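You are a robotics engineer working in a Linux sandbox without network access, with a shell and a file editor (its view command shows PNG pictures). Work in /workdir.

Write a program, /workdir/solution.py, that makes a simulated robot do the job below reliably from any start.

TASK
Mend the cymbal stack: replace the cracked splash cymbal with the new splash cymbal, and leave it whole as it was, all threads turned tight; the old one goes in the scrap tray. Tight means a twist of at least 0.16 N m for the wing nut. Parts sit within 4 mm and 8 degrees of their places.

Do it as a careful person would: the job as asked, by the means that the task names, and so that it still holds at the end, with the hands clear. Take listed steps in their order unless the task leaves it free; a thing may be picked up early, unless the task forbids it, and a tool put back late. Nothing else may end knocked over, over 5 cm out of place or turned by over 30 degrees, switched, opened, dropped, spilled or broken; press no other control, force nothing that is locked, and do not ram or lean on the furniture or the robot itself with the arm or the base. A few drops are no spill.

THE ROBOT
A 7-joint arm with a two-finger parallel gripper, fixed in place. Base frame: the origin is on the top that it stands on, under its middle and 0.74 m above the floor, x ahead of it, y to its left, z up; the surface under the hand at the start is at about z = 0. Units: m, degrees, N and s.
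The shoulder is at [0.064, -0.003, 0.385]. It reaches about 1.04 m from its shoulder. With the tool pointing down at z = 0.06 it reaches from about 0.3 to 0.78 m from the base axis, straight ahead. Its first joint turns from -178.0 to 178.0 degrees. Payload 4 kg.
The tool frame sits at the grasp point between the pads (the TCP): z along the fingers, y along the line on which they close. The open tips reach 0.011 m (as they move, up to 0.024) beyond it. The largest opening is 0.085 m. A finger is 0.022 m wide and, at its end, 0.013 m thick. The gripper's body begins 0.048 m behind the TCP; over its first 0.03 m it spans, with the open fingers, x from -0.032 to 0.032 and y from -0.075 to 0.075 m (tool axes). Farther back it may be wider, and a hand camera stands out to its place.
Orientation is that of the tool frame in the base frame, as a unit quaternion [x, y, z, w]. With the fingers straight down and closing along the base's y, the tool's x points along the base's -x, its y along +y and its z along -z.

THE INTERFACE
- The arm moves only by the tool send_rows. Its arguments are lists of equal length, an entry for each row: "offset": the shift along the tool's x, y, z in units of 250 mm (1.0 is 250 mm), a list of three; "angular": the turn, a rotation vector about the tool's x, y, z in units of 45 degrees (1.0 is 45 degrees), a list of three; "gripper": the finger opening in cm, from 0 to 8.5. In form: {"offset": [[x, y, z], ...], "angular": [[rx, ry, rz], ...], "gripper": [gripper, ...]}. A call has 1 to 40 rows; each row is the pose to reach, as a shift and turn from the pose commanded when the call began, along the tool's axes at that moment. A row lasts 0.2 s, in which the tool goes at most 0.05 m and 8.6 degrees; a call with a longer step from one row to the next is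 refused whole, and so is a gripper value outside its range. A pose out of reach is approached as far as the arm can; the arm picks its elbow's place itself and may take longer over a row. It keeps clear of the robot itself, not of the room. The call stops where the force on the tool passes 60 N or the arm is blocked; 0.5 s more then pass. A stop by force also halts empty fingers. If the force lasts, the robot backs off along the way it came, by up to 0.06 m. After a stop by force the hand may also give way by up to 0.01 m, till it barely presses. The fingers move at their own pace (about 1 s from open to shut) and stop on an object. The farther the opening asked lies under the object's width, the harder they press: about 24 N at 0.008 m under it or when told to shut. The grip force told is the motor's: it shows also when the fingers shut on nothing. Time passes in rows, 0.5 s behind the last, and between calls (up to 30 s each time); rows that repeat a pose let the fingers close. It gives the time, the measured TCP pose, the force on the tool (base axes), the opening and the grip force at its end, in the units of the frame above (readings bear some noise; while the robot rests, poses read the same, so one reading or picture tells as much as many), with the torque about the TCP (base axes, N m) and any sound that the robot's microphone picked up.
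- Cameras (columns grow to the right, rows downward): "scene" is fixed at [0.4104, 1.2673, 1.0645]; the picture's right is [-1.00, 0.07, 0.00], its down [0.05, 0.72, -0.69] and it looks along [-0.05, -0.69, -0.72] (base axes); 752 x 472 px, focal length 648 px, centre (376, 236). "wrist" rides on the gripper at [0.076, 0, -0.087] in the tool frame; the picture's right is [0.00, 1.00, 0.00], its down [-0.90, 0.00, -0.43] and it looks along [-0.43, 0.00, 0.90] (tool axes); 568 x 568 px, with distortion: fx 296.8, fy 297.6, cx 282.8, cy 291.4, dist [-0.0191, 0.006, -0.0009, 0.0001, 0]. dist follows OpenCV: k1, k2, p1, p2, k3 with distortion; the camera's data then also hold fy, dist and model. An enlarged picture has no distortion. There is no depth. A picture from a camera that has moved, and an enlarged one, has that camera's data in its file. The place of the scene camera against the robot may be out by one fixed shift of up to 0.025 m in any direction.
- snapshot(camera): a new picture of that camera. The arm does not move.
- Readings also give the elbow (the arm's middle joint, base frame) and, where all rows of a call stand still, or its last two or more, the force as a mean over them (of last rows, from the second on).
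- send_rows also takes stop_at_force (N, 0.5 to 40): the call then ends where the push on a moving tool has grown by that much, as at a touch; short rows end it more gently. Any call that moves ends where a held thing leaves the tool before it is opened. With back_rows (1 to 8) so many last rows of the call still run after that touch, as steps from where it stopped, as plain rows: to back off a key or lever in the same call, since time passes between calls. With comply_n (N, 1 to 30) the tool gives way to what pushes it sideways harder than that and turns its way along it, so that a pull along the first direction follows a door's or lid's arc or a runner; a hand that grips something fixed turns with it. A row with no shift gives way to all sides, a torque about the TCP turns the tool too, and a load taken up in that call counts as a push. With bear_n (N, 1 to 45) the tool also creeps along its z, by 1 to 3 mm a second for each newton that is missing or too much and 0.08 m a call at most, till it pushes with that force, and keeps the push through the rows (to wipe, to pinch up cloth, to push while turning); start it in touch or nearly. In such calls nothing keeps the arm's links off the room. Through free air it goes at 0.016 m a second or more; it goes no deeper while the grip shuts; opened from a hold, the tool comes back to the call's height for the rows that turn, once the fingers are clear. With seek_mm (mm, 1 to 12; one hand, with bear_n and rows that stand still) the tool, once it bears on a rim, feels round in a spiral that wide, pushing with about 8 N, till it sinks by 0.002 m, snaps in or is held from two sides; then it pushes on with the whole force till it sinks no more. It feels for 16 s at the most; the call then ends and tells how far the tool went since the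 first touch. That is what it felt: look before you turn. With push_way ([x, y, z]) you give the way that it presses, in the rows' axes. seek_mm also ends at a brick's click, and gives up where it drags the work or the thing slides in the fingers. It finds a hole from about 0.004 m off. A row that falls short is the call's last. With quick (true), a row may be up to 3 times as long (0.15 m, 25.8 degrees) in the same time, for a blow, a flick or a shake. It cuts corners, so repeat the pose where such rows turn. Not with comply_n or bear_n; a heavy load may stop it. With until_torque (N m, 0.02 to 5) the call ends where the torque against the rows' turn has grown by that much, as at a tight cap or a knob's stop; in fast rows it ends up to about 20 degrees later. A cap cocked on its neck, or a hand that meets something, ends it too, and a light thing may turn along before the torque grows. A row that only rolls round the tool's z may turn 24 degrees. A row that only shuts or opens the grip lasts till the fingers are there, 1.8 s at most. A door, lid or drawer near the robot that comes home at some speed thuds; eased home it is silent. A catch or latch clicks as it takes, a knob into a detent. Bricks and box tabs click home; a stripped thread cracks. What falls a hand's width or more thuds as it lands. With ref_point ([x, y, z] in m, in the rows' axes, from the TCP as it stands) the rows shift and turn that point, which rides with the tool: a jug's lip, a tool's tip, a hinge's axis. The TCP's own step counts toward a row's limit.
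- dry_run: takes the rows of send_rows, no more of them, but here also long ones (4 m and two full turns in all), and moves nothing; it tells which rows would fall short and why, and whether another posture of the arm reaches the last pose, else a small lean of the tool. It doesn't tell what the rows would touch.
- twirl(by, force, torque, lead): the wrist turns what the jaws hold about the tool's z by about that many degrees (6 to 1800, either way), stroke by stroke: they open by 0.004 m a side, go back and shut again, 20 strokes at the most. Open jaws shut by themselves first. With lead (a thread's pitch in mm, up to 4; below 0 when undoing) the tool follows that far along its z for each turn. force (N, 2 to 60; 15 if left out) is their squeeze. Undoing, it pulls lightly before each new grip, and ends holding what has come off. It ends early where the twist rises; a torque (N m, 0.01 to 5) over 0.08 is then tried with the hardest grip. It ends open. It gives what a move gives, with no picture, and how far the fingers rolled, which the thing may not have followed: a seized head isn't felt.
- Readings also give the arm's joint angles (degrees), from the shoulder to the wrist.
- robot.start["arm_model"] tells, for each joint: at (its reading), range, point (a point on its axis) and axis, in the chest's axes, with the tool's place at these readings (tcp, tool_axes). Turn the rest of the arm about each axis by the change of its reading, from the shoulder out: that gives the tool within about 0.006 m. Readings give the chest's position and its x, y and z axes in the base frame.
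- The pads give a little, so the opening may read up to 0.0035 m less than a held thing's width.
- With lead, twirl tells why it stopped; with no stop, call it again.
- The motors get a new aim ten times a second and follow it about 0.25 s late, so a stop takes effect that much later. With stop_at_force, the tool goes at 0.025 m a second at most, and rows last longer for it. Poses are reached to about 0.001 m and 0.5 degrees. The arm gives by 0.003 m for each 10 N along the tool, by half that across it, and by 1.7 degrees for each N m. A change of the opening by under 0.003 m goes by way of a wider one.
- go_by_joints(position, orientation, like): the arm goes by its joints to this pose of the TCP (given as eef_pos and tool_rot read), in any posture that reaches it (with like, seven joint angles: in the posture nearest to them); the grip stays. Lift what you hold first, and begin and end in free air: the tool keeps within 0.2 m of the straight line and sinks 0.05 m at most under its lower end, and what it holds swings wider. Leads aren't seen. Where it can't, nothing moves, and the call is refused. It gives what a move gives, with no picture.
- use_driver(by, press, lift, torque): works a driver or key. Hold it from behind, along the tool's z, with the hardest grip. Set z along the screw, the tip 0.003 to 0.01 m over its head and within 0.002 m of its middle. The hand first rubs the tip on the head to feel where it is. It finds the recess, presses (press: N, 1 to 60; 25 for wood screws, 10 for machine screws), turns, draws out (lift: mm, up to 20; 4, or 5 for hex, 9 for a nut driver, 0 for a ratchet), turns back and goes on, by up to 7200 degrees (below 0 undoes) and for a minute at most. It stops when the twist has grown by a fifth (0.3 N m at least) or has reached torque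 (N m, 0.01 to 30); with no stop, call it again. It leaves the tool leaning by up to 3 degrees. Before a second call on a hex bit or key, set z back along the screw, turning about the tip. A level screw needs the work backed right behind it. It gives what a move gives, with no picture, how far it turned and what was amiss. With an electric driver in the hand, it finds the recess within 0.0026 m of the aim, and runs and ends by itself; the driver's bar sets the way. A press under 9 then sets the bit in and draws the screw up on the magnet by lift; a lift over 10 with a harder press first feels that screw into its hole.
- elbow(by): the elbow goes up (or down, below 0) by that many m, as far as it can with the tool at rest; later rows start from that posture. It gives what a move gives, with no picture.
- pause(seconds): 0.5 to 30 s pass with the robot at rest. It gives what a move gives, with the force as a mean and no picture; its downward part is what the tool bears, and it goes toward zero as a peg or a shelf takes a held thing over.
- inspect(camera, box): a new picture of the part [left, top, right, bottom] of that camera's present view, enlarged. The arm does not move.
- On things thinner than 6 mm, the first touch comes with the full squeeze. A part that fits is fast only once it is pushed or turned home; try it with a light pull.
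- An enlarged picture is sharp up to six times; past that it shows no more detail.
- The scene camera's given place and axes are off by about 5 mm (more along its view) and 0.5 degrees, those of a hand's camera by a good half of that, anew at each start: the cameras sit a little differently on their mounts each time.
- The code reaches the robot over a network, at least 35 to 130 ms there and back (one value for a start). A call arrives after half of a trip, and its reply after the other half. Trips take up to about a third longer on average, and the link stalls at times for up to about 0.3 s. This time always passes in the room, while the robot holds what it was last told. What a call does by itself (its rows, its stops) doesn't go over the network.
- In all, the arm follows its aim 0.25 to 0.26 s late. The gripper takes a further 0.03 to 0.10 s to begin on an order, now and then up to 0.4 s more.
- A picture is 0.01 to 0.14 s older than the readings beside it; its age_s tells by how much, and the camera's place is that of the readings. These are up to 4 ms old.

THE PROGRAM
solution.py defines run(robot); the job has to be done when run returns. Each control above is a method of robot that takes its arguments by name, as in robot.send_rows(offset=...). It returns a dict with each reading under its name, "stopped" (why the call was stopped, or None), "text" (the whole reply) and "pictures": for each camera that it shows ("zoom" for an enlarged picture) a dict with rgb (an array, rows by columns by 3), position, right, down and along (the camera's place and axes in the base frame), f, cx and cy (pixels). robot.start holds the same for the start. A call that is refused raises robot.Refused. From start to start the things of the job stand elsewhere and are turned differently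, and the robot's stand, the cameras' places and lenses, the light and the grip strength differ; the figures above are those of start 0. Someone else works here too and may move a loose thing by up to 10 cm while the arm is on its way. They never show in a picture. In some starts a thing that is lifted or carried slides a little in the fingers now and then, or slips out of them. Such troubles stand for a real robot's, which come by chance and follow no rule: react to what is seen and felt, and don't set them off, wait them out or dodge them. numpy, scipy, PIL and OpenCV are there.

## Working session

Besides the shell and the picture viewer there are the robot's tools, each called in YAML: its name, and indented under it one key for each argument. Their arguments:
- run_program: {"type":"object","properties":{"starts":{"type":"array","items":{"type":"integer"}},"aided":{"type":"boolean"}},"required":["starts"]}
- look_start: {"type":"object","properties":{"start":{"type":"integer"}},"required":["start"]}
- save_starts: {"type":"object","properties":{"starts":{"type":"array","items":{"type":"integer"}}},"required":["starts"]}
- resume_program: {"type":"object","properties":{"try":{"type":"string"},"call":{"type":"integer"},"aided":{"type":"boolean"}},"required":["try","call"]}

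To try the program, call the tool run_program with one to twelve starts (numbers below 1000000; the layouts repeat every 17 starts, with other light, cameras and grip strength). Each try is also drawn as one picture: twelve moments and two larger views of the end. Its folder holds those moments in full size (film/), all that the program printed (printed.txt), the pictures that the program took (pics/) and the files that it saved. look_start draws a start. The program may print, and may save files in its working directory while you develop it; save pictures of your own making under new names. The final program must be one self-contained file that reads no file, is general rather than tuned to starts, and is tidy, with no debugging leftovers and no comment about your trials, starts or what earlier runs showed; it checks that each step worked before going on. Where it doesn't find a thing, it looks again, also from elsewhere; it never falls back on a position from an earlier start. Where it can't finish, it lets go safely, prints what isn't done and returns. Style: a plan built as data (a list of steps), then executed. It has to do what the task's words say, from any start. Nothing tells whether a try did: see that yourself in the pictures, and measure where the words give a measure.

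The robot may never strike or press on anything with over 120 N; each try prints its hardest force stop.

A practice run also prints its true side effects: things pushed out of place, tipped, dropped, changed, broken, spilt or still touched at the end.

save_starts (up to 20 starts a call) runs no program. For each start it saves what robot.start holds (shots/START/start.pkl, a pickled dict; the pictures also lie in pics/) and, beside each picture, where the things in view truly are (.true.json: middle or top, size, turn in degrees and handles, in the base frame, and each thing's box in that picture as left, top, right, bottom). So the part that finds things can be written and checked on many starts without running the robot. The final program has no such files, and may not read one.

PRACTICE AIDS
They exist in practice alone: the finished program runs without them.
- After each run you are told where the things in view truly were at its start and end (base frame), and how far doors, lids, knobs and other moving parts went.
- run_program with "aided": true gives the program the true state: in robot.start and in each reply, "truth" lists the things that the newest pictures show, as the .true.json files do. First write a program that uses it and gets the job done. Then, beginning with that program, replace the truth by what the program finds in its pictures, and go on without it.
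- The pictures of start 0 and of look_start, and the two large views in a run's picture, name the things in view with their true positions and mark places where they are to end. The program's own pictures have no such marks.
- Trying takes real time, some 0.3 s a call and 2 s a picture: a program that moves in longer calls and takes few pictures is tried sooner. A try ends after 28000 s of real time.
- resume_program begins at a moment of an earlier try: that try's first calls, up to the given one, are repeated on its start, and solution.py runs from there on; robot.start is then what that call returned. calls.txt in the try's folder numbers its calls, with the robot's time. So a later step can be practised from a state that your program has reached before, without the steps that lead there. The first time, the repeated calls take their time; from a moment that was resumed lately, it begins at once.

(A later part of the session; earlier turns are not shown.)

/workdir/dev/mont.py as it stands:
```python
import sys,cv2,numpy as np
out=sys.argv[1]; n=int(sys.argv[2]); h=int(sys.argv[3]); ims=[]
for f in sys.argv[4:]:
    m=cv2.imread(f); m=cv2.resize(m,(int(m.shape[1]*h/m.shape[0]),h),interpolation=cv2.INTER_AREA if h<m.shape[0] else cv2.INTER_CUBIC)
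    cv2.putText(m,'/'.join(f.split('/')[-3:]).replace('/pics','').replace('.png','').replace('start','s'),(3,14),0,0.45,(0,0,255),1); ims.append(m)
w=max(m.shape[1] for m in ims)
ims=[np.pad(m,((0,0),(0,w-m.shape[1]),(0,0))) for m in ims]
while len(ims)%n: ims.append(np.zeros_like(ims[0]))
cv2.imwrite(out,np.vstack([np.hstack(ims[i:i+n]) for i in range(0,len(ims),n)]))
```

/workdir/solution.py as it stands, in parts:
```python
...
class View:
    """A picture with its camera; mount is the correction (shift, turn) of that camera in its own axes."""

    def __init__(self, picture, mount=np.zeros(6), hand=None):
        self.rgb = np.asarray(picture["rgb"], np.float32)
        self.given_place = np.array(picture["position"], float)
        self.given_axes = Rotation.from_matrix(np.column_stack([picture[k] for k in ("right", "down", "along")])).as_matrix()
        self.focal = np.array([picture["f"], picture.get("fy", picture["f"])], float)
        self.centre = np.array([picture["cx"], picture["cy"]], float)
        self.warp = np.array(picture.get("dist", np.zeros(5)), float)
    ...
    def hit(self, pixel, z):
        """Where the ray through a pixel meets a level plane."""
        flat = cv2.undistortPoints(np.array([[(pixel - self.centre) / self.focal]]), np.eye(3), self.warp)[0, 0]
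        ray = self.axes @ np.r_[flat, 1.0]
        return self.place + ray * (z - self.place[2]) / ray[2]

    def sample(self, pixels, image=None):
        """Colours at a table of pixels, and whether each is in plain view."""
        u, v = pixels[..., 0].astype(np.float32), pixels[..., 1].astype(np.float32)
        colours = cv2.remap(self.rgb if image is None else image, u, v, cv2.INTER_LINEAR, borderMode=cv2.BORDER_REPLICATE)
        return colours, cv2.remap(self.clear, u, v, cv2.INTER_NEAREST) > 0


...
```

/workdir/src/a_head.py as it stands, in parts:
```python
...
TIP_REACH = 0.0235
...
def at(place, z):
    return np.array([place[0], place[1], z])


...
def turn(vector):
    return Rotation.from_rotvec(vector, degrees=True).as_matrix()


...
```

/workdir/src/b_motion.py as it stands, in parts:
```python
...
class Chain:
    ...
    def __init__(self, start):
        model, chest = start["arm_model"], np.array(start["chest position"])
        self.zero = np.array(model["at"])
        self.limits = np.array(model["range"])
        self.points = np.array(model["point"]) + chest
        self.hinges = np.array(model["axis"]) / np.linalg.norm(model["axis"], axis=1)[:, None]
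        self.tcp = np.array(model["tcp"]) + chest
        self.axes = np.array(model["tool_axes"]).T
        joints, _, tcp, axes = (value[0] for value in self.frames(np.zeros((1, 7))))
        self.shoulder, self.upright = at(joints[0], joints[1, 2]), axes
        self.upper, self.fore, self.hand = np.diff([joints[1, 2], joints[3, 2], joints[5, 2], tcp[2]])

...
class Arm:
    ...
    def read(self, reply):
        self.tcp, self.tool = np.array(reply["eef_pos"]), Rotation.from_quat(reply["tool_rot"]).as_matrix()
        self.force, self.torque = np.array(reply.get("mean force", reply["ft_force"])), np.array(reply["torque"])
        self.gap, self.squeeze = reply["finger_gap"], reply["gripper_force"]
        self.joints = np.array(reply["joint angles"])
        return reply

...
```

run_program:
  starts: [12,13,14,15,16]
  aided: true

```text
start 12: the program ran to its end; ended at 63 s after 20 calls; force stops 0; side effects: none; picture: runs/018_start12/film.png
truly, at the start (base frame, m): cymbal stand middle [0.396, 0.354, 0.075], turned -135.0 degrees; new splash cymbal middle [0.255, 0.2, 0.074], turned -112.0 degrees; cymbal felt middle [0.396, 0.354, 0.115], turned -135.0 degrees; cup chime middle [0.396, 0.353, 0.131], turned -135.0 degrees; cymbal felt middle [0.396, 0.353, 0.129], turned -135.0 degrees; wing nut middle [0.396, 0.354, 0.147], turned -135.0 degrees; cracked splash cymbal middle [0.396, 0.354, 0.101], turned -135.0 degrees; scrap tray top [0.664, 0.452, 0.004], turned -128.0 degrees; cymbal holder middle [0.255, 0.2, 0.046], turned -112.0 degrees; cymbal leaflet middle [0.387, -0.017, 0.133], turned -132.0 degrees; scrap tray middle [0.664, 0.452, 0.013], turned -128.0 degrees
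truly, at the end (base frame, m): cymbal stand middle [0.396, 0.354, 0.075], turned -135.0 degrees; new splash cymbal middle [0.255, 0.2, 0.074], turned -112.0 degrees; cymbal felt middle [0.396, 0.354, 0.115], turned -135.0 degrees; cup chime middle [0.396, 0.353, 0.131], turned -135.0 degrees; cymbal felt middle [0.396, 0.353, 0.129], turned -135.0 degrees; wing nut middle [0.396, 0.354, 0.147], turned -135.0 degrees; cracked splash cymbal middle [0.396, 0.354, 0.101], turned -135.0 degrees; scrap tray top [0.664, 0.452, 0.004], turned -128.0 degrees; cymbal holder middle [0.255, 0.2, 0.046], turned -112.0 degrees; cymbal leaflet middle [0.387, -0.017, 0.133], turned -132.0 degrees; scrap tray middle [0.664, 0.452, 0.013], turned -128.0 degrees
1.1 [ 19.  33. -40.  60.  20.  93. 162.] [ 0.2 -0.3  0.6  0.2 -0.4 -0.3  0.1] [-0.4  0.  -0.3]
2.4 [49. 25.  0. 70. -0. 85. 83.] [-1.9  0.2 -3.1 -0.3  1.2  0.2 -0.7] [ 0.  -0.1 -0.3]
4.7 [ 44.  24.   0.  71.  -0.  85. -92.] [ 0.3 -0.3  0.4  0.4 -0.2 -0.4  0.4] [-0.3 -0.3  0. ]
6.3 [ 19.  28. -47.  74.  20.  86. 158.] [-0.5  0.4 -1.4 -0.1  1.   0.3 -0.6] [-0.2  0.1  0.6]
1.4 [ 27.  46. -35.  84.  29.  59. 154.] [-1.1  0.6 -2.   0.2  1.4  0.2 -1.2] [-0.  -0.4 -0.4]
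2.4 [43. 31.  0. 90. -0. 58. 89.] [-0.1 -0.  -0.2  0.   0.3 -0.1 -0.2] [-0.3  0.1  0.2]
4.8 [ 50.  32.   0.  89.  -0.  59. -98.] [ 0.4 -0.   0.6  0.1 -0.3 -0.3  0.5] [ 0.   0.4 -0.1]
4.3 [ 43.  33.  -0. 101.   0.  46.  44.] [ 0.5 -0.   0.8  0.1 -0.4 -0.   0.1] [-0.1 -0.2  0.2]
3.5 [ 74.  28.   0. 124.  73.  32. 143.] [-2.2  0.1 -2.7 -0.1  0.7  1.2 -0.6] [0.1 0.1 0.3]

start 13: the program ran to its end; ended at 69 s after 23 calls; force stops 0; side effects: none; picture: runs/018_start13/film.png
truly, at the start (base frame, m): cymbal stand middle [0.361, 0.389, 0.075], turned -135.0 degrees; new splash cymbal middle [0.223, 0.189, 0.074], turned -136.0 degrees; cymbal felt middle [0.361, 0.389, 0.115], turned -135.0 degrees; cup chime middle [0.361, 0.389, 0.131], turned -135.0 degrees; cymbal felt middle [0.361, 0.389, 0.129], turned -135.0 degrees; wing nut middle [0.361, 0.389, 0.147], turned -135.0 degrees; cracked splash cymbal middle [0.361, 0.389, 0.101], turned -135.0 degrees; scrap tray top [0.631, 0.503, 0.004], turned -144.0 degrees; cymbal leaflet middle [0.345, 0.008, 0.133], turned -132.0 degrees
truly, at the end (base frame, m): cymbal stand middle [0.361, 0.389, 0.075], turned -135.0 degrees; new splash cymbal middle [0.223, 0.189, 0.074], turned -136.0 degrees; cymbal felt middle [0.361, 0.389, 0.115], turned -135.0 degrees; cup chime middle [0.361, 0.389, 0.131], turned -135.0 degrees; cymbal felt middle [0.361, 0.389, 0.129], turned -135.0 degrees; wing nut middle [0.361, 0.389, 0.147], turned -135.0 degrees; cracked splash cymbal middle [0.361, 0.389, 0.101], turned -135.0 degrees; scrap tray top [0.631, 0.503, 0.004], turned -144.0 degrees; cymbal holder middle [0.223, 0.189, 0.046], turned -136.0 degrees; cymbal leaflet middle [0.345,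 0.008, 0.133], turned -132.0 degrees; scrap tray middle [0.631, 0.503, 0.013], turned -144.0 degrees
4.4 [  8.  32. -41.  62.  20.  93. 163.] [ 0.1  0.3 -0.3 -0.3  0.4  0.3 -0.2] [ 0.4 -0.  -0.2]
3.9 [54. 25.  0. 69. -0. 85. 83.] [-2.5  0.1 -4.  -0.   1.6 -0.1 -1.1] [ 0.3 -0.4 -0.3]
4.5 [ 50.  25.   0.  70.  -0.  85. -93.] [ 0.3  0.1  0.5 -0.1 -0.2  0.1  0.2] [-0.2  0.5 -0.3]
6.8 [ 25.  29. -47.  73.  21.  87. 158.] [ 0.   0.   0.  -0.   0.1 -0.  -0.2] [ 0.1 -0.2 -0.1]
1.3 [ 33.  47. -35.  83.  29.  60. 154.] [-1.   0.8 -2.  -0.2  1.4  0.6 -1.1] [ 0.3 -0.2 -0.5]
2.2 [48. 32.  0. 90. -0. 59. 89.] [-1.  -0.1 -1.5  0.2  1.  -0.3 -0.8] [-0.1 -0.2 -0. ]
5.4 [ 56.  32.   0.  88.  -0.  59. -99.] [ 1.  -0.2  1.5  0.2 -0.8 -0.4  0.8] [-0.1  0.4 -0. ]
4.2 [ 49.  33.   0. 100.   0.  46.  44.] [-0.4  0.1 -0.6  0.   0.7 -0.1 -0.8] [ 0.1 -0.3 -0. ]
4.0 [ 79.  28.   0. 123.  72.  32. 144.] [-2.9  0.2 -3.9 -0.3  0.7  2.  -0.5] [ 0.  -0.1  0.1]

start 14: the program ran to its end; ended at 67 s after 21 calls; force stops 0; side effects: none; picture: runs/018_start14/film.png
truly, at the start (base frame, m): cymbal stand middle [0.325, 0.353, 0.075], turned -135.0 degrees; new splash cymbal middle [0.218, 0.183, 0.074], turned -136.0 degrees; cymbal felt middle [0.325, 0.354, 0.115], turned -135.0 degrees; cup chime middle [0.325, 0.353, 0.131], turned -135.0 degrees; cymbal felt middle [0.325, 0.353, 0.129], turned -135.0 degrees; wing nut middle [0.325, 0.353, 0.147], turned -135.0 degrees; cracked splash cymbal middle [0.325, 0.354, 0.101], turned -135.0 degrees; scrap tray top [0.604, 0.42, 0.004], turned -133.0 degrees; cymbal holder middle [0.218, 0.183, 0.046], turned -136.0 degrees
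truly, at the end (base frame, m): cymbal stand middle [0.325, 0.353, 0.075], turned -135.0 degrees; new splash cymbal middle [0.218, 0.183, 0.074], turned -136.0 degrees; cymbal felt middle [0.325, 0.354, 0.115], turned -135.0 degrees; cup chime middle [0.325, 0.353, 0.131], turned -135.0 degrees; cymbal felt middle [0.325, 0.353, 0.129], turned -135.0 degrees; wing nut middle [0.325, 0.353, 0.147], turned -135.0 degrees; cracked splash cymbal middle [0.325, 0.354, 0.101], turned -135.0 degrees; scrap tray top [0.604, 0.42, 0.004], turned -133.0 degrees; cymbal holder middle [0.218, 0.183, 0.046], turned -136.0 degrees; cymbal leaflet middle [0.334, -0.004, 0.133], turned -134.0 degrees; scrap tray middle [0.604, 0.42, 0.013], turned -133.0 degrees
1.7 [ 32.  34. -39.  58.  21.  94. 161.] [ 0.4 -0.2  0.9  0.  -0.6 -0.1  0.3] [-0.1 -0.3  0.1]
2.1 [56. 18.  0. 80. -0. 82. 82.] [-1.2  0.1 -1.8 -0.1  0.7 -0.  -0.5] [ 0.6 -0.  -0.1]
4.7 [ 50.  18.   0.  81.  -0.  82. -93.] [ 0.6 -0.1  1.1  0.2 -0.5 -0.2  0.6] [ 0.2  0.1 -0.3]
6.1 [ 16.  24. -57.  83.  20.  84. 155.] [ 0.   0.5 -0.7 -0.2  0.7  0.4 -0.8] [ 0.1  0.4 -0.2]
1.5 [ 40.  38. -19.  94.  15.  50. 162.] [-1.9  0.6 -3.  -0.1  2.3  0.4 -2. ] [-0.1 -0.1 -0. ]
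2.1 [ 49.  26.   0. 100.  -0.  54.  89.] [-0.3 -0.1 -0.5  0.1  0.3 -0.3 -0.5] [-0.1 -0.   0.1]
4.9 [  57.   27.    0.   99.   -0.   55. -100.] [ 0.4 -0.1  0.6  0.1 -0.4 -0.   0.5] [ 0.1 -0.5 -0.1]
3.8 [ 49.  28.   0. 110.  -0.  41.  43.] [-1.6  0.  -2.4 -0.1  2.  -0.  -2. ] [-0.1  0.4  0.2]
4.5 [ 84.  25.   0. 130.  75.  33. 135.] [  52.9   42.5   97.2    2.2 -153.6   12.8 -207.9] [-0.8 -1.2 -0.4]

start 15: the program ran to its end; ended at 70 s after 23 calls; force stops 0; side effects: none; picture: runs/018_start15/film.png
truly, at the start (base frame, m): cymbal stand middle [0.361, 0.318, 0.075], turned -135.0 degrees; new splash cymbal middle [0.213, 0.187, 0.074], turned -115.0 degrees; cymbal felt middle [0.361, 0.318, 0.115], turned -135.0 degrees; cup chime middle [0.361, 0.318, 0.131], turned -135.0 degrees; cymbal felt middle [0.361, 0.318, 0.129], turned -135.0 degrees; wing nut middle [0.361, 0.318, 0.147], turned -135.0 degrees; cracked splash cymbal middle [0.361, 0.318, 0.101], turned -135.0 degrees; scrap tray top [0.622, 0.406, 0.004], turned -135.0 degrees; cymbal leaflet middle [0.373, -0.018, 0.133], turned -136.0 degrees
truly, at the end (base frame, m): cymbal stand middle [0.361, 0.318, 0.075], turned -135.0 degrees; new splash cymbal middle [0.213, 0.187, 0.074], turned -115.0 degrees; cymbal felt middle [0.361, 0.318, 0.115], turned -135.0 degrees; cup chime middle [0.361, 0.318, 0.131], turned -135.0 degrees; cymbal felt middle [0.361, 0.318, 0.129], turned -135.0 degrees; wing nut middle [0.361, 0.318, 0.147], turned -135.0 degrees; cracked splash cymbal middle [0.361, 0.318, 0.101], turned -135.0 degrees; scrap tray top [0.622, 0.406, 0.004], turned -135.0 degrees; cymbal holder middle [0.213, 0.187, 0.046], turned -115.0 degrees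; cymbal leaflet middle [0.373, -0.018, 0.133], turned -136.0 degrees; scrap tray middle [0.622, 0.406, 0.013], turned -135.0 degrees
4.7 [  1.  32. -41.  62.  20.  92. 163.] [ 0.1  0.1  0.1 -0.3 -0.1  0.3  0.3] [ 0.  -0.5  0.3]
3.7 [49. 18.  0. 80. -0. 82. 82.] [-1.5  0.1 -2.2 -0.2  0.8  0.3 -0.6] [ 0.4 -0.6  0.1]
4.6 [ 44.  17.   0.  81.  -0.  81. -92.] [ 1.4  0.   1.9 -0.1 -0.5  0.2  0.6] [-0.2 -0.1  0.2]
6.9 [  9.  24. -58.  83.  20.  84. 155.] [ 0.2  0.2 -0.  -0.2  0.2  0.2 -0.4] [0.3 0.1 0. ]
1.4 [ 34.  37. -19.  95.  15.  50. 162.] [-0.5  0.2 -0.8 -0.1  0.8  0.2 -0.7] [ 0.1  0.  -0.3]
2.6 [ 42.  26.   0. 101.  -0.  54.  89.] [-0.1 -0.  -0.2 -0.   0.2 -0.1 -0.3] [ 0.4 -0.3  0.1]
5.1 [ 51.  26.   0.  99.  -0.  54. -99.] [ 0.4 -0.   0.4  0.1 -0.1 -0.1  0. ] [-0.1  0.2 -0.2]
3.9 [ 42.  28.  -0. 111.  -0.  41.  44.] [-0.3 -0.1 -0.7  0.2  0.8 -0.3 -0.8] [-0.4 -0.3 -0. ]
3.4 [ 78.  24.   0. 131.  76.  33. 134.] [-2.2  0.2 -2.9 -0.1  0.7  1.2 -0.8] [-0.5  0.6 -0.4]

start 16: the program ran to its end; ended at 67 s after 21 calls; force stops 0; side effects: none; picture: runs/018_start16/film.png
truly, at the start (base frame, m): cymbal stand middle [0.361, 0.318, 0.075], turned -135.0 degrees; new splash cymbal middle [0.245, 0.161, 0.074], turned -152.0 degrees; cup chime middle [0.361, 0.318, 0.131], turned -135.0 degrees; cymbal felt middle [0.361, 0.318, 0.129], turned -135.0 degrees; wing nut middle [0.361, 0.318, 0.147], turned -135.0 degrees; cracked splash cymbal middle [0.361, 0.318, 0.101], turned -135.0 degrees; scrap tray top [0.614, 0.414, 0.004], turned -131.0 degrees
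truly, at the end (base frame, m): cymbal stand middle [0.361, 0.318, 0.075], turned -135.0 degrees; new splash cymbal middle [0.245, 0.161, 0.074], turned -152.0 degrees; cup chime middle [0.361, 0.318, 0.131], turned -135.0 degrees; cymbal felt middle [0.361, 0.318, 0.129], turned -135.0 degrees; wing nut middle [0.361, 0.318, 0.147], turned -135.0 degrees; cracked splash cymbal middle [0.361, 0.318, 0.101], turned -135.0 degrees; scrap tray top [0.614, 0.414, 0.004], turned -131.0 degrees; cymbal holder middle [0.245, 0.161, 0.046], turned -152.0 degrees; scrap tray middle [0.614, 0.414, 0.013], turned -131.0 degrees; cymbal leaflet middle [0.33, -0.078, 0.133], turned -137.0 degrees
1.9 [ 35.  34. -39.  58.  21.  94. 161.] [-0.   0.3 -0.5 -0.3  0.4  0.4 -0.2] [0.5 0.2 0.1]
2.4 [49. 18.  0. 80. -0. 82. 82.] [-0.3  0.1 -0.4 -0.   0.   0.   0. ] [-0.4  0.1 -0.1]
5.1 [ 44.  17.   0.  81.  -0.  81. -92.] [ 1.6 -0.1  2.4  0.3 -0.8 -0.2  0.7] [-0.1  0.  -0.2]
6.8 [  9.  24. -58.  83.  20.  84. 155.] [-0.8  0.7 -1.5 -0.   0.6  0.3 -0.7] [ 0.  -0.5 -0.4]
1.4 [ 34.  38. -19.  95.  15.  50. 162.] [ 0.   0.2  0.  -0.2 -0.1  0.2  0.1] [ 0.3 -0.1 -0.3]
2.9 [ 42.  26.   0. 100.  -0.  54.  89.] [ 0.5  0.1  0.7 -0.2 -0.4  0.3  0.4] [-0.1 -0.4  0.2]
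4.9 [ 51.  26.   0.  99.  -0.  54. -99.] [ 0.5 -0.2  0.7  0.3 -0.3 -0.4  0.5] [ 0.5 -0.  -0.1]
3.6 [ 42.  28.   0. 111.  -0.  41.  44.] [-0.5  0.  -0.8  0.1  0.9 -0.2 -1.1] [ 0.2 -0.5 -0.6]
3.8 [ 78.  24.   0. 131.  76.  33. 134.] [-2.9 -0.  -3.7  0.   0.8  1.4 -0.6] [-0.3 -0.2  0.3]
```

```bash
cd /workdir && ls runs/017_start0 runs/017_start0/pics && cat runs/017_start0/calls.txt | cut -c1-150 | head -30; ls -la --time-style=full-iso runs/017_start*/log.pkl | awk '{print $7,$9}'
```

```text
runs/017_start0:
calls.txt
film
film.png
log.pkl
pics
printed.txt
solution.py

runs/017_start0/pics:
000_scene.json
000_scene.png
000_wrist.json
000_wrist.png
003_wrist.json
003_wrist.png
006_wrist.json
006_wrist.png
009_wrist.json
009_wrist.png
012_wrist.json
012_wrist.png
014_zoom.json
014_zoom.png
017_zoom.json
017_zoom.png
020_zoom.json
020_zoom.png
023_zoom.json
023_zoom.png
027_zoom.json
027_zoom.png
1 0.8 s send_rows
2 3.6 s go_by_joints
3 3.7 s snapshot
4 8.5 s go_by_joints
5 8.6 s snapshot
6 18.1 s go_by_joints
7 18.2 s snapshot
8 31.5 s go_by_joints
9 31.6 s snapshot
10 33.8 s go_by_joints
11 33.8 s inspect
12 37.9 s go_by_joints
13 38.0 s inspect
14 48.1 s go_by_joints
15 48.2 s inspect
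16 56.1 s go_by_joints
17 56.2 s inspect
18 57.4 s go_by_joints
19 63.2 s go_by_joints
20 63.3 s inspect
09:56:25.174942206 runs/017_start0/log.pkl
09:57:02.510942206 runs/017_start1/log.pkl
09:55:31.910942206 runs/017_start10/log.pkl
09:56:34.358942206 runs/017_start11/log.pkl
09:56:20.207779881 runs/017_start2/log.pkl
09:55:35.486942206 runs/017_start3/log.pkl
09:56:58.398942206 runs/017_start4/log.pkl
09:56:25.282942206 runs/017_start5/log.pkl
09:56:58.558942206 runs/017_start6/log.pkl
09:57:14.238942206 runs/017_start7/log.pkl
09:55:39.254942206 runs/017_start8/log.pkl
09:55:42.702942206 runs/017_start9/log.pkl
```

```bash
cd /workdir && python3 dev/mont.py v/m.png 5 380 runs/017_start0/pics/00[369]_wrist.png runs/017_start0/pics/012_wrist.png runs/017_start0/pics/*_zoom.png runs/017_start0/pics/000_wrist.png $(ls runs/017_start10/pics/*wrist.png) $(ls runs/017_start10/pics/*zoom.png)
```

```text
(no output)
```

View /workdir/v/m.png

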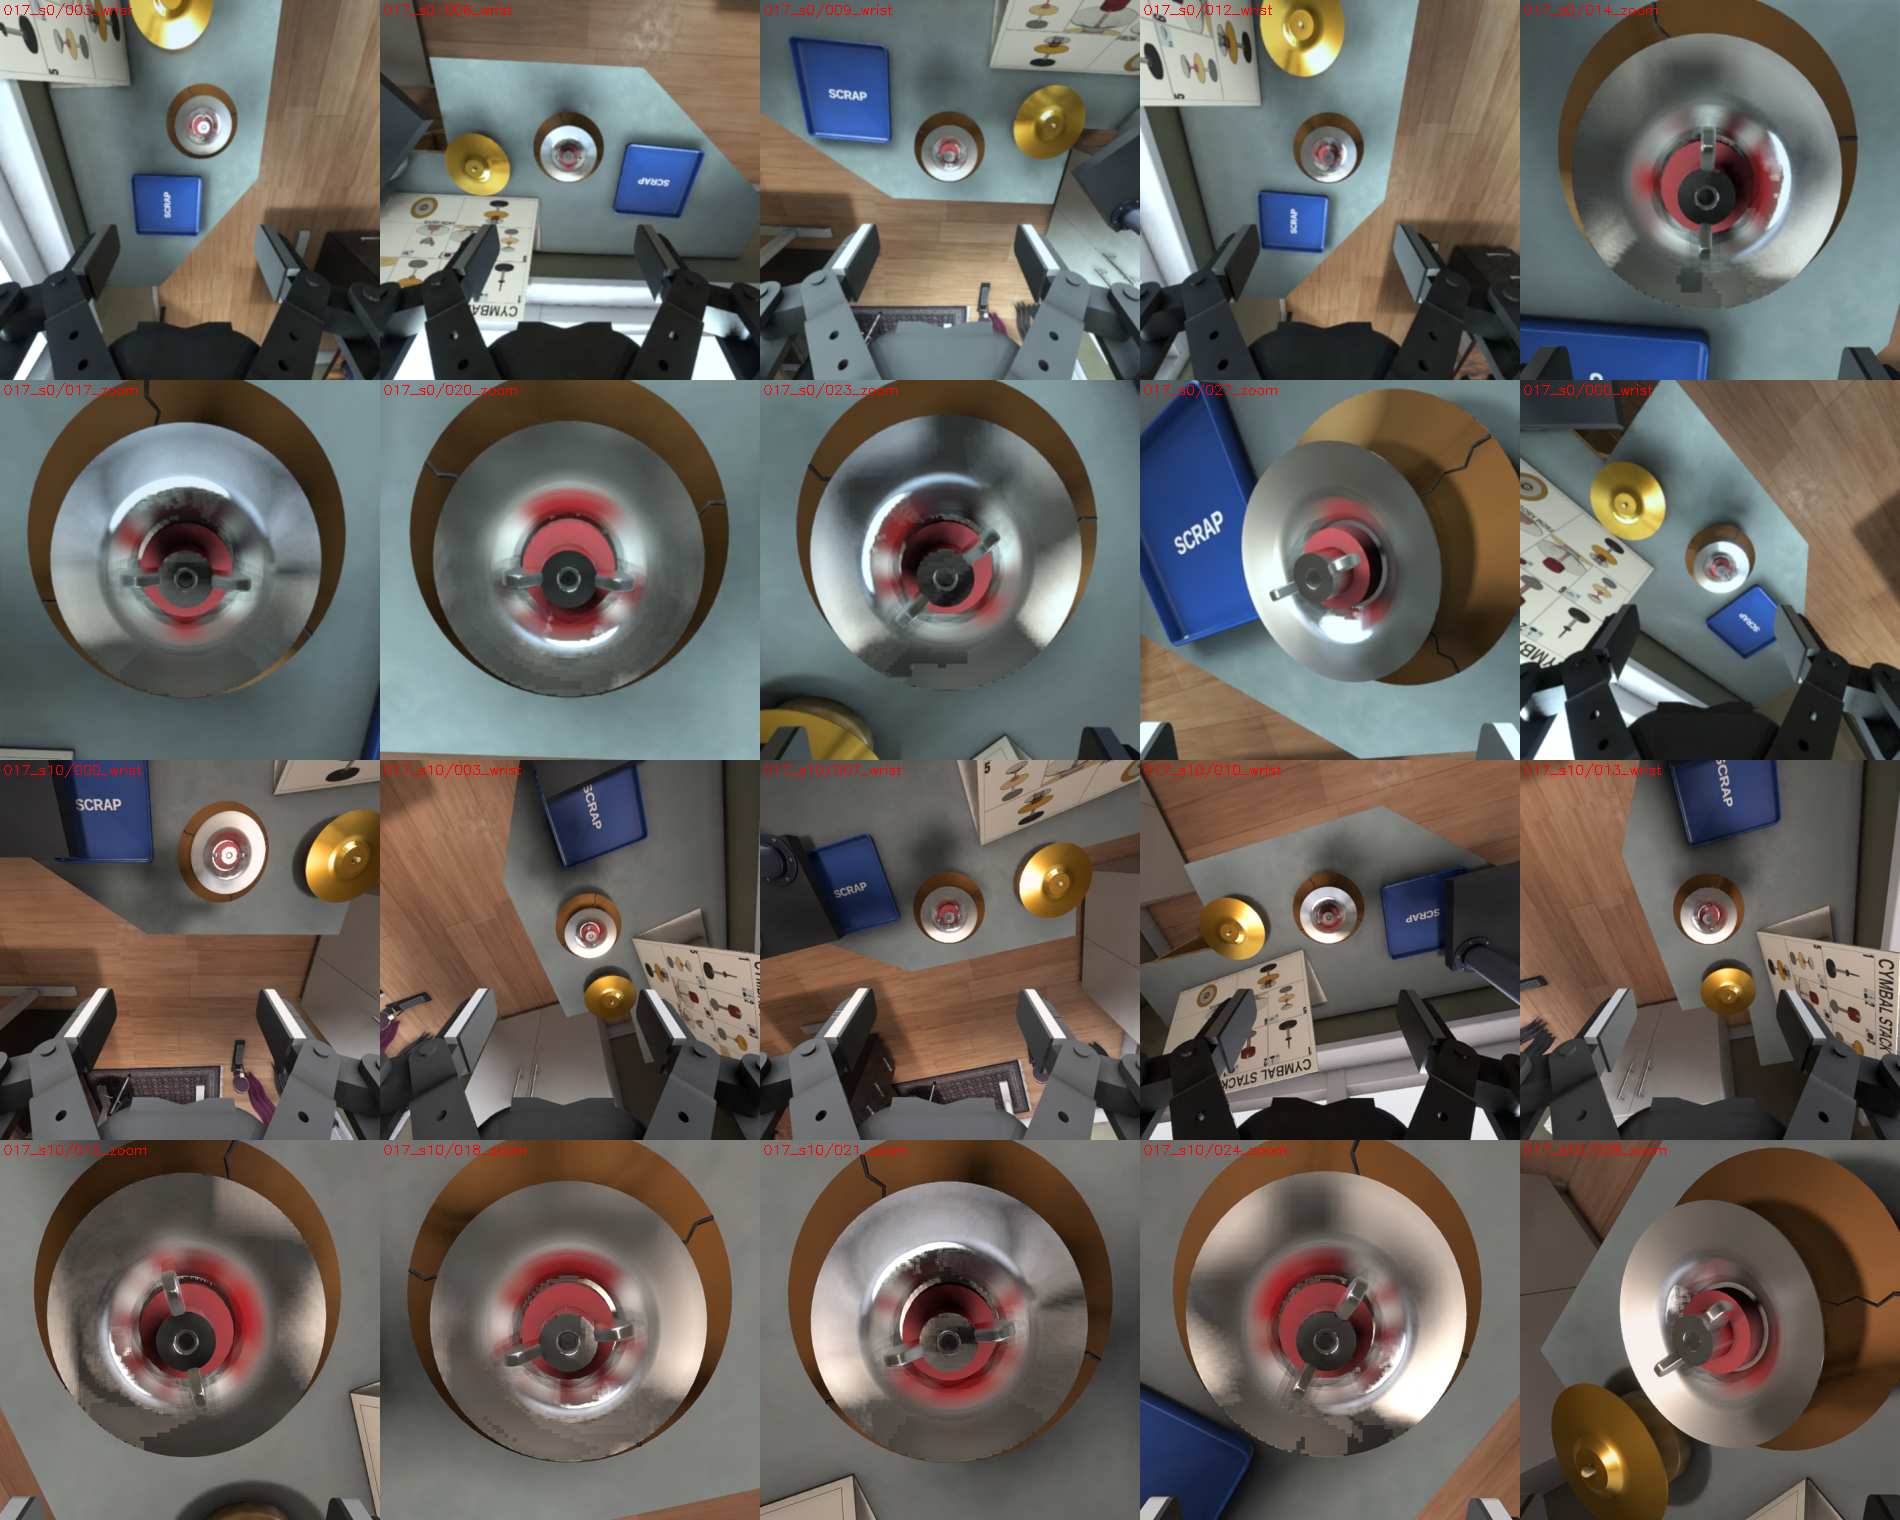

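```bash
cd /workdir && cat > src/c_view.py <<'EOF'
# ----------------------------------------------------------------------------------------------
# Pictures

class View:
    """A picture with its camera; mount is the correction (shift, turn) of that camera in its own axes."""

    def __init__(self, picture, mount=np.zeros(6)):
        self.rgb = np.asarray(picture["rgb"], np.float32)
        self.given_place = np.array(picture["position"], float)
        self.given_axes = Rotation.from_matrix(np.column_stack([picture[k] for k in ("right", "down", "along")])).as_matrix()
        self.focal = np.array([picture["f"], picture.get("fy", picture["f"])], float)
        self.centre = np.array([picture["cx"], picture["cy"]], float)
        self.warp = np.array(picture.get("dist", np.zeros(5)), float)
        self.clear = np.pad(np.ones(np.subtract(self.rgb.shape[:2], 4), np.uint8), 2)
        self.remount(mount)

    def remount(self, mount):
        self.place = self.given_place + self.given_axes @ mount[:3]
        self.axes = self.given_axes @ turn(mount[3:])

    def project(self, points):
        local = (points - self.place) @ self.axes
        x, y = (np.clip(local[..., i] / np.maximum(local[..., 2], 1e-3), -2, 2) for i in (0, 1))
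        k1, k2, p1, p2, k3 = self.warp
        r2 = x * x + y * y
        radial = 1 + r2 * (k1 + r2 * (k2 + r2 * k3))
        bent = [x * radial + 2 * p1 * x * y + p2 * (r2 + 2 * x * x), y * radial + p1 * (r2 + 2 * y * y) + 2 * p2 * x * y]
        return np.stack(bent, axis=-1) * self.focal + self.centre

    def scale(self, points):
        """Pixels per metre at the points."""
        return self.focal[0] / np.maximum((points - self.place) @ self.axes[:, 2], 0.01)

    def hit(self, pixel, z):
        """Where the ray through a pixel meets a level plane."""
        flat = cv2.undistortPoints(np.array([[(pixel - self.centre) / self.focal]]), np.eye(3), self.warp)[0, 0]
        ray = self.axes @ np.r_[flat, 1.0]
        return self.place + ray * (z - self.place[2]) / ray[2]

    def hide(self, points):
        """Leaves out what a convex body covers."""
        cv2.fillConvexPoly(self.clear, cv2.convexHull(np.round(self.project(points)).astype(np.int32)), 0)

    def hide_hand(self, tcp, tool, gap, margin=0.002):
        half = gap / 2
        bodies = [[(0.034, -0.045, 0.045, -0.07), (0.034, -0.045, 0.045, -0.044)]]
        for side in (1, -1):
            for body in ([(0.011, half, half + 0.008, TIP_REACH - 1.7 * gap ** 2), (0.011, half, half + 0.016, -0.018)],
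                         [(0.018, half + 0.002, half + 0.04, -0.008 - 1.7 * gap ** 2), (0.02, 0.005, 0.08, -0.06)]):
                bodies.append([(x, *sorted((side * inner, side * outer)), z) for x, inner, outer, z in body])
        for body in bodies:
            corners = [(sign * (x + margin), y, z + dz) for x, low, high, z in body
                       for sign in (1, -1) for y in (low - margin, high + margin) for dz in (-margin, margin)]
            self.hide(tcp + np.array(corners) @ tool.T)

    def sample(self, pixels, image=None):
        """Colours at a table of pixels, and whether each is in plain view."""
        u, v = pixels[..., 0].astype(np.float32), pixels[..., 1].astype(np.float32)
        colours = cv2.remap(self.rgb if image is None else image, u, v, cv2.INTER_LINEAR, borderMode=cv2.BORDER_REPLICATE)
        return colours, cv2.remap(self.clear, u, v, cv2.INTER_NEAREST) > 0

    def overhead(self, cells, z):
        """The picture as seen from straight above, true to scale at that height."""
        return self.sample(self.project(np.dstack([cells, np.full(cells.shape[:2], z)])))

    def edges(self, outline, reach):
        """The strongest edge across each point of a closed outline, within reach: pixel, normal and strength."""
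        pixels, scale = self.project(outline), self.scale(outline)
        along = np.roll(pixels, -1, axis=0) - np.roll(pixels, 1, axis=0)
        along /= np.linalg.norm(along, axis=1)[:, None] + 1e-9
        normals = along[:, ::-1] * [1, -1]
        normals *= np.sign(((pixels - pixels.mean(0)) * normals).sum())
        span = max(reach * np.median(scale), 2.0)
        steps = np.arange(-span - 2, span + 2.1, 0.5)
        probes = pixels[:, None] + steps[:, None] * normals[:, None]
        strips = [self.sample(probes + k * along[:, None]) for k in (-1.5, 0, 1.5)]
        colours = ndimage.gaussian_filter1d(np.mean([strip[0] for strip in strips], axis=0), 1.6, axis=1, order=1)
        slope = 2 * np.linalg.norm(colours, axis=2) * strips[1][1]
        peaks = (slope[:, 1:-1] >= slope[:, :-2]) & (slope[:, 1:-1] > slope[:, 2:]) & (np.abs(steps[1:-1]) <= span)
        rating = np.sqrt(slope[:, 1:-1]) * peaks * (1 - 0.4 * (steps[1:-1] / (span + 2)) ** 2)
        rows, best = np.arange(len(pixels)), rating.argmax(axis=1) + 1
        before, peak, after = (slope[rows, best + k] for k in (-1, 0, 1))
        offset = steps[best] + 0.25 * (after - before) / np.maximum(2 * peak - before - after, 1e-6) * (rating.max(axis=1) > 0)
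        strength = peak * (rating.max(axis=1) > 0) * (before * after > 0)
        return pixels + offset[:, None] * normals, normals, strength, strips[1][1][:, len(steps) // 2]


def grid(centre, half, cell):
    steps = np.arange(-half, half + cell / 2, cell)
    return np.dstack(np.meshgrid(centre[0] + steps, centre[1] + steps))


def circle(centre, radius, axes=np.eye(3), count=120):
    angles = np.linspace(0, 2 * np.pi, count, endpoint=False)
    return centre + radius * np.column_stack([np.cos(angles), np.sin(angles)]) @ axes[:, :2].T


def tint(colours):
    """Hue in degrees (red is 0), saturation and brightness."""
    hsv = cv2.cvtColor(np.ascontiguousarray(colours, np.float32) / 255, cv2.COLOR_RGB2HSV)
    return (hsv[..., 0] + 90) % 360 - 90, hsv[..., 1], hsv[..., 2]


def painted(colours, paint):
    """Where the colours are those of a paint: a range of hue, and a least saturation."""
    hue, saturation, brightness = tint(colours)
    return (hue > paint[0]) & (hue < paint[1]) & (saturation > paint[2]) & (brightness > 0.1)


def band(inner, outer, cell):
    """A ring-shaped filter, and the doubled bearing of its cells."""
    offsets = grid((0, 0), (math.ceil(outer / cell) + 1) * cell, cell)
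    radius = np.linalg.norm(offsets, axis=2)
    weight = np.clip(np.minimum(radius - inner, outer - radius) / cell + 0.5, 0, 1)
    return (weight / weight.sum()).astype(np.float32), 2 * np.arctan2(offsets[..., 1], offsets[..., 0]).astype(np.float32)


def roundness(colours, clear, radius, cell):
    """For each cell, how much of a circle round it runs along an edge (1 is all of it)."""
    smooth = cv2.GaussianBlur(np.sqrt(colours), (0, 0), 0.8)
    gy, gx = np.gradient(smooth, axis=(0, 1))
    energy = (gx * gx + gy * gy).sum(2) + 0.25 ** 2
    weight, bearing = band(radius - cell, radius + cell, cell)
    return sum(cv2.filter2D(field.sum(2) / energy * clear, -1, weight * wave(bearing), borderType=cv2.BORDER_CONSTANT)
               for field, wave in ((gx * gx - gy * gy, np.cos), (2 * gx * gy, np.sin)))


def share(mask, inner, outer, cell):
    return cv2.filter2D(mask.astype(np.float32), -1, band(inner, outer, cell)[0], borderType=cv2.BORDER_CONSTANT)


def fit_outlines(outlines, guess, spread, reaches, noise=0.0003):
    """Fits outlines to the edges in their pictures.

    outlines(values) lists (view, points, swell); guess and spread tell what is known of the values beforehand.
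    Gives the values, their uncertainty, and for each outline the share of it that lies on an edge.
    """
    values = np.array(guess, float)
    for reach in reaches:
        found = [view.edges(points, reach) for view, points, _ in outlines(values)]

        def gaps(trial):
            return [((view.project(points) - pixels) * normals).sum(1) / view.scale(points) + swell
                    for (view, points, swell), (pixels, normals, _, _) in zip(outlines(trial), found)]

        weights = np.concatenate([np.clip((strength - 1.5) / 6, 0, 1) for _, _, strength, _ in found])
        width = max(reach / 4, noise)
        for _ in range(4):
            miss = np.concatenate(gaps(values))
            jac = np.column_stack([np.concatenate(gaps(values + 0.01 * step)) - miss for step in np.diag(spread)]) / 0.01
            trust = weights / (1 + (miss / width) ** 2) ** 2 / (3 * width) ** 2
            information = jac.T @ (jac * trust[:, None]) + np.eye(len(values))
            values = values - spread * np.linalg.solve(information, jac.T @ (trust * miss) + (values - guess) / spread)
    shares = [((np.abs(gap) < 2 * noise) & (strength > 3) & seen).sum() / max(seen.sum(), 0.3 * len(seen))
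              for gap, (_, _, strength, seen) in zip(gaps(values), found)]
    return values, spread * np.sqrt(np.diag(np.linalg.inv(information))), shares


EOF
cat > dev/lib.py <<'EOF'
import glob,pickle,sys,os,time
src=''.join(open(f).read() for f in sorted(glob.glob('/workdir/src/[a-y]_*.py')))
exec(compile(src,'sol','exec'))
np.set_printoptions(precision=2,suppress=True,linewidth=200)
def logs():
    for s in range(17):
        d=pickle.load(open(glob.glob(f'/workdir/runs/01[78]_start{s}/log.pkl')[0],'rb')); T={}
        for e in d['log']:
            for t in e['truth']: T.setdefault(t['name'],t)
        yield s,d,T
def mkview(e,mount=np.zeros(6)):
    v=View(e['pic'],mount); v.hide_hand(e['tcp'],e['tool'],e['gap']); return v
def tile(ims,n,path='/workdir/v/m.png',labels=None):
    ims=[np.ascontiguousarray(np.clip(m,0,255).astype(np.uint8)[...,::-1]) for m in ims]
    H=max(m.shape[0] for m in ims); W=max(m.shape[1] for m in ims)
    ims=[np.pad(m,((0,H-m.shape[0]),(0,W-m.shape[1]),(0,0))) for m in ims]
    for i,m in enumerate(ims): cv2.putText(m,str(labels[i] if labels else i),(3,14),0,0.5,(0,0,255),1)
    while len(ims)%n: ims.append(np.zeros_like(ims[0]))
    cv2.imwrite(path,np.vstack([np.hstack(ims[i:i+n]) for i in range(0,len(ims),n)]))
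def dots(im,px,col=(0,255,0)):
    for p in np.round(px).astype(int).reshape(-1,2):
        if 0<=p[0]<im.shape[1] and 0<=p[1]<im.shape[0]: im[max(p[1]-1,0):p[1]+1,max(p[0]-1,0):p[0]+1]=col
EOF
cat > dev/t1.py <<'EOF'
exec(open('dev/lib.py').read())
ims=[]
for s,d,T in logs():
    C=np.array(T['cymbal stand']['centre']); N=np.array(T['new splash cymbal']['centre']); Y=np.array(T['scrap tray'].get('top',T['scrap tray'].get('centre')))
    out=[]
    for name,P,r0,r1,z in (('felt',C,0.013,0.018,0.135),('old',C,0.068,0.074,0.093),('new',N,0.03,0.07,0.07),('tray',Y,0.06,0.08,0.004)):
        A=[]
        for e in d['log'][1:4]:
            v=mkview(e); pts=np.array([circle(at(P,z),r) for r in np.linspace(r0,r1,4)]); c,ok=v.sample(v.project(pts)); A.append(np.stack(tint(c),-1)[ok])
        A=np.vstack(A); q=np.percentile(A,[15,50,85],axis=0)
        out.append(f"{name} h{q[0,0]:.0f}/{q[1,0]:.0f}/{q[2,0]:.0f} s{q[0,1]:.2f}/{q[1,1]:.2f} v{q[1,2]:.2f}")
    print(s,' | '.join(out))
    v=mkview(d['log'][0]); im=v.rgb.copy(); im[v.clear==0]=im[v.clear==0]*0.6+[0,80,0]; ims.append(cv2.resize(im,(316,316),interpolation=cv2.INTER_AREA))
tile(ims,6)
print(T['cymbal stand'],d['log'][0]['pic'].keys())
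EOF
python3 dev/t1.py
```

```text
0 felt h-4/-3/1 s0.13/0.37 v0.51 | old h32/34/116 s0.07/0.47 v0.32 | new h43/45/52 s0.53/0.69 v0.54 | tray h220/221/222 s0.66/0.68 v0.63
1 felt h-13/-6/-4 s0.12/0.35 v0.47 | old h26/28/30 s0.07/0.54 v0.47 | new h38/40/49 s0.37/0.71 v0.60 | tray h223/224/224 s0.57/0.60 v0.74
2 felt h-3/-2/5 s0.16/0.41 v0.43 | old h30/31/38 s0.11/0.58 v0.32 | new h40/41/44 s0.60/0.72 v0.57 | tray h222/223/223 s0.58/0.61 v0.44
3 felt h1/4/12 s0.26/0.48 v0.40 | old h23/25/26 s0.22/0.67 v0.35 | new h34/35/37 s0.70/0.77 v0.63 | tray h225/226/228 s0.51/0.54 v0.43
4 felt h-5/-4/-1 s0.13/0.46 v0.48 | old h30/31/35 s0.08/0.55 v0.38 | new h40/41/59 s0.09/0.70 v0.65 | tray h222/223/223 s0.59/0.62 v0.64
5 felt h1/5/27 s0.15/0.45 v0.33 | old h29/30/39 s0.12/0.50 v0.27 | new h38/39/41 s0.69/0.75 v0.54 | tray h222/223/224 s0.54/0.57 v0.36
6 felt h-5/-4/-1 s0.18/0.47 v0.46 | old h26/28/29 s0.18/0.58 v0.36 | new h38/39/43 s0.59/0.72 v0.52 | tray h223/224/225 s0.57/0.60 v0.60
7 felt h-18/-8/-7 s0.14/0.42 v0.47 | old h15/27/29 s0.05/0.52 v0.28 | new h39/40/41 s0.66/0.71 v0.49 | tray h224/225/225 s0.61/0.64 v0.49
8 felt h-4/-3/0 s0.12/0.41 v0.49 | old h30/31/42 s0.11/0.57 v0.29 | new h40/42/45 s0.61/0.72 v0.50 | tray h222/223/223 s0.61/0.64 v0.53
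9 felt h2/6/19 s0.25/0.48 v0.64 | old h27/28/35 s0.16/0.58 v0.46 | new h37/38/52 s0.20/0.75 v0.78 | tray h224/224/225 s0.50/0.53 v0.52
10 felt h-1/2/14 s0.18/0.50 v0.49 | old h25/26/28 s0.06/0.62 v0.37 | new h35/36/41 s0.59/0.77 v0.52 | tray h223/225/227 s0.51/0.56 v0.30
11 felt h0/3/12 s0.26/0.48 v0.47 | old h28/29/31 s0.19/0.61 v0.34 | new h37/38/41 s0.68/0.75 v0.58 | tray h223/223/224 s0.54/0.57 v0.43
12 felt h2/9/29 s0.15/0.34 v0.33 | old h30/32/52 s0.10/0.62 v0.28 | new h40/41/44 s0.66/0.74 v0.54 | tray h221/222/222 s0.57/0.60 v0.38
13 felt h-1/2/20 s0.21/0.48 v0.42 | old h28/29/36 s0.16/0.63 v0.25 | new h37/38/41 s0.70/0.77 v0.47 | tray h221/222/223 s0.61/0.63 v0.34
14 felt h0/6/43 s0.08/0.36 v0.46 | old h30/34/131 s0.05/0.33 v0.38 | new h40/42/47 s0.56/0.72 v0.59 | tray h222/222/223 s0.56/0.58 v0.55
15 felt h-2/0/11 s0.20/0.47 v0.41 | old h30/31/40 s0.16/0.62 v0.23 | new h39/40/43 s0.67/0.76 v0.44 | tray h221/222/222 s0.63/0.65 v0.36
16 felt h2/5/16 s0.33/0.56 v0.55 | old h24/25/26 s0.27/0.68 v0.35 | new h33/34/37 s0.69/0.79 v0.61 | tray h226/227/229 s0.46/0.50 v0.42
{'name': 'cymbal stand', 'centre': [0.361, 0.318, 0.075], 'size': [0.12, 0.12, 0.15], 'yaw': -135.0, 'tilt': 0, 'foot_top_z': [0.0, 0.15]} dict_keys(['position', 'right', 'down', 'along', 'f', 'cx', 'cy', 'fy', 'dist', 'model', 'age_s', 'rgb'])
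```

View /workdir/v/m.png

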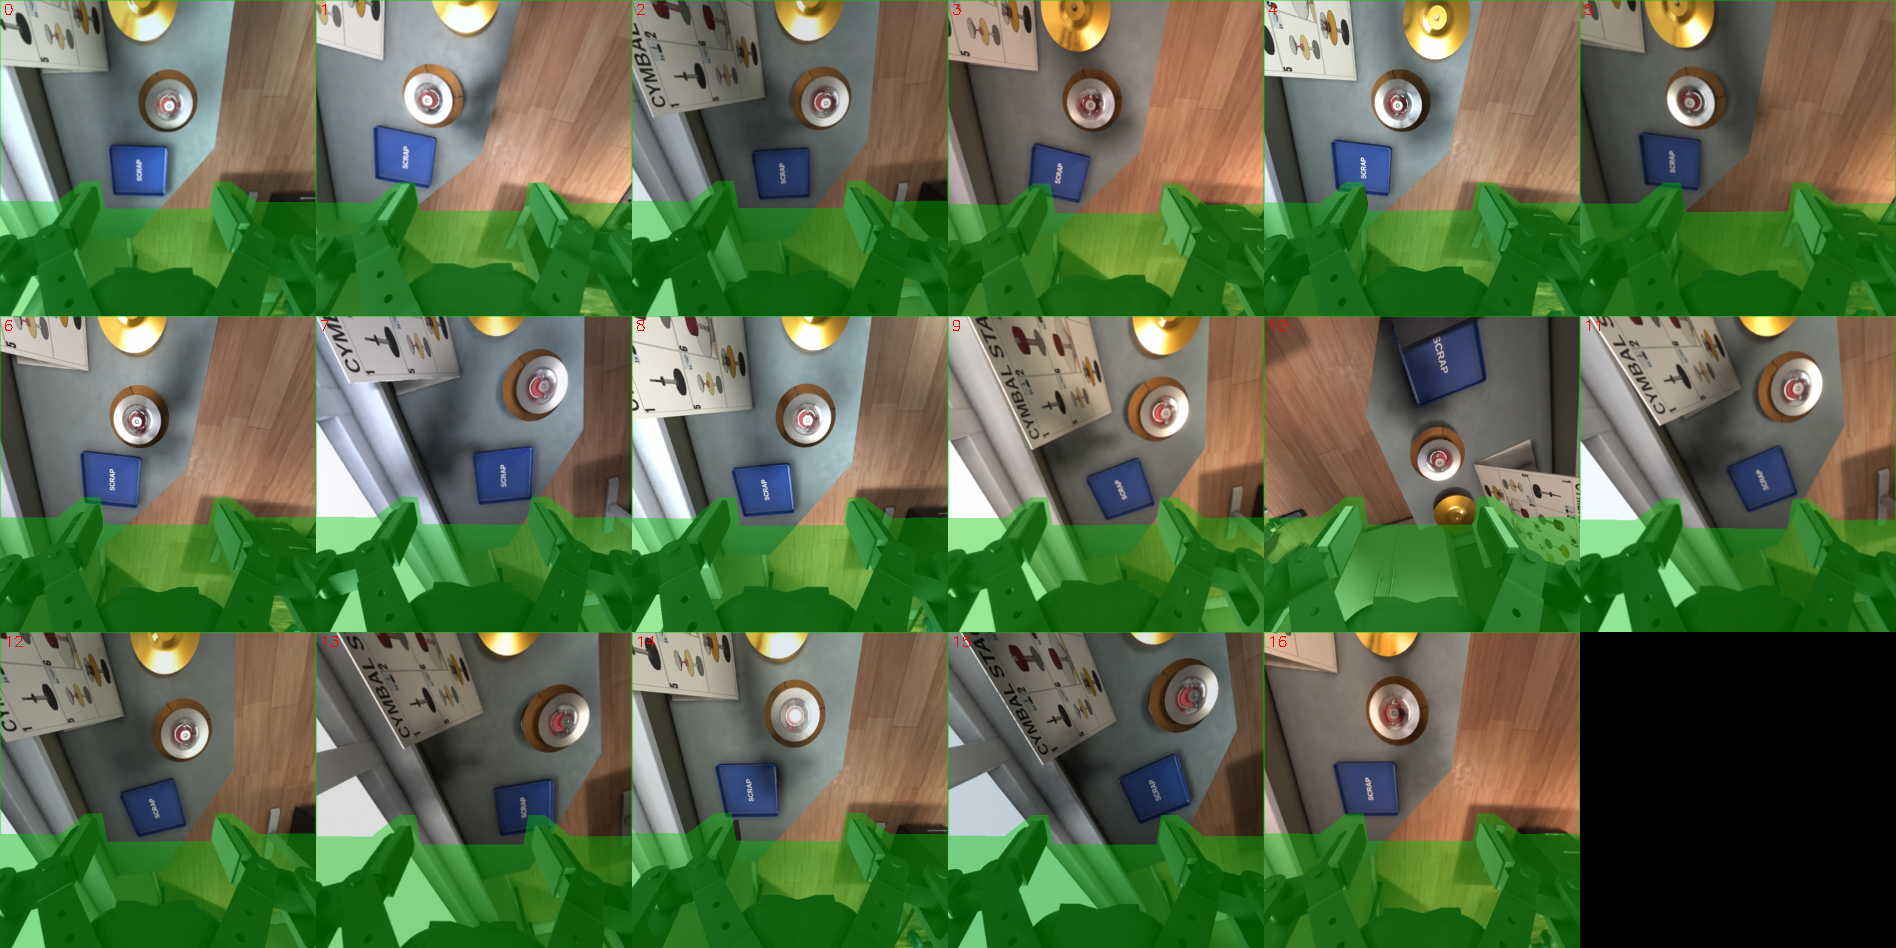

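```bash
cd /workdir && ls runs/0{0,1}*_start8/pics/*wrist.png | wc -l; cat runs/017_start0/pics/003_wrist.json | head -c 600; python3 dev/mont.py v/m.png 8 220 $(ls runs/00*_start8/pics/*wrist.png runs/01[0-5]_start8/pics/*wrist.png | grep -v 000_)
```

```text
57
{"position": [0.348, 0.3372, 0.5363], "right": [-0.6931, 0.7208, 0.0023], "down": [0.6516, 0.6252, 0.4297], "along": [0.3083, 0.2993, -0.903], "f": 296.8, "cx": 282.8, "cy": 291.4, "fy": 297.6, "dist": [-0.0191, 0.006, -0.0009, 0.0001, 0], "model": "radial", "age_s": 0.038}
```

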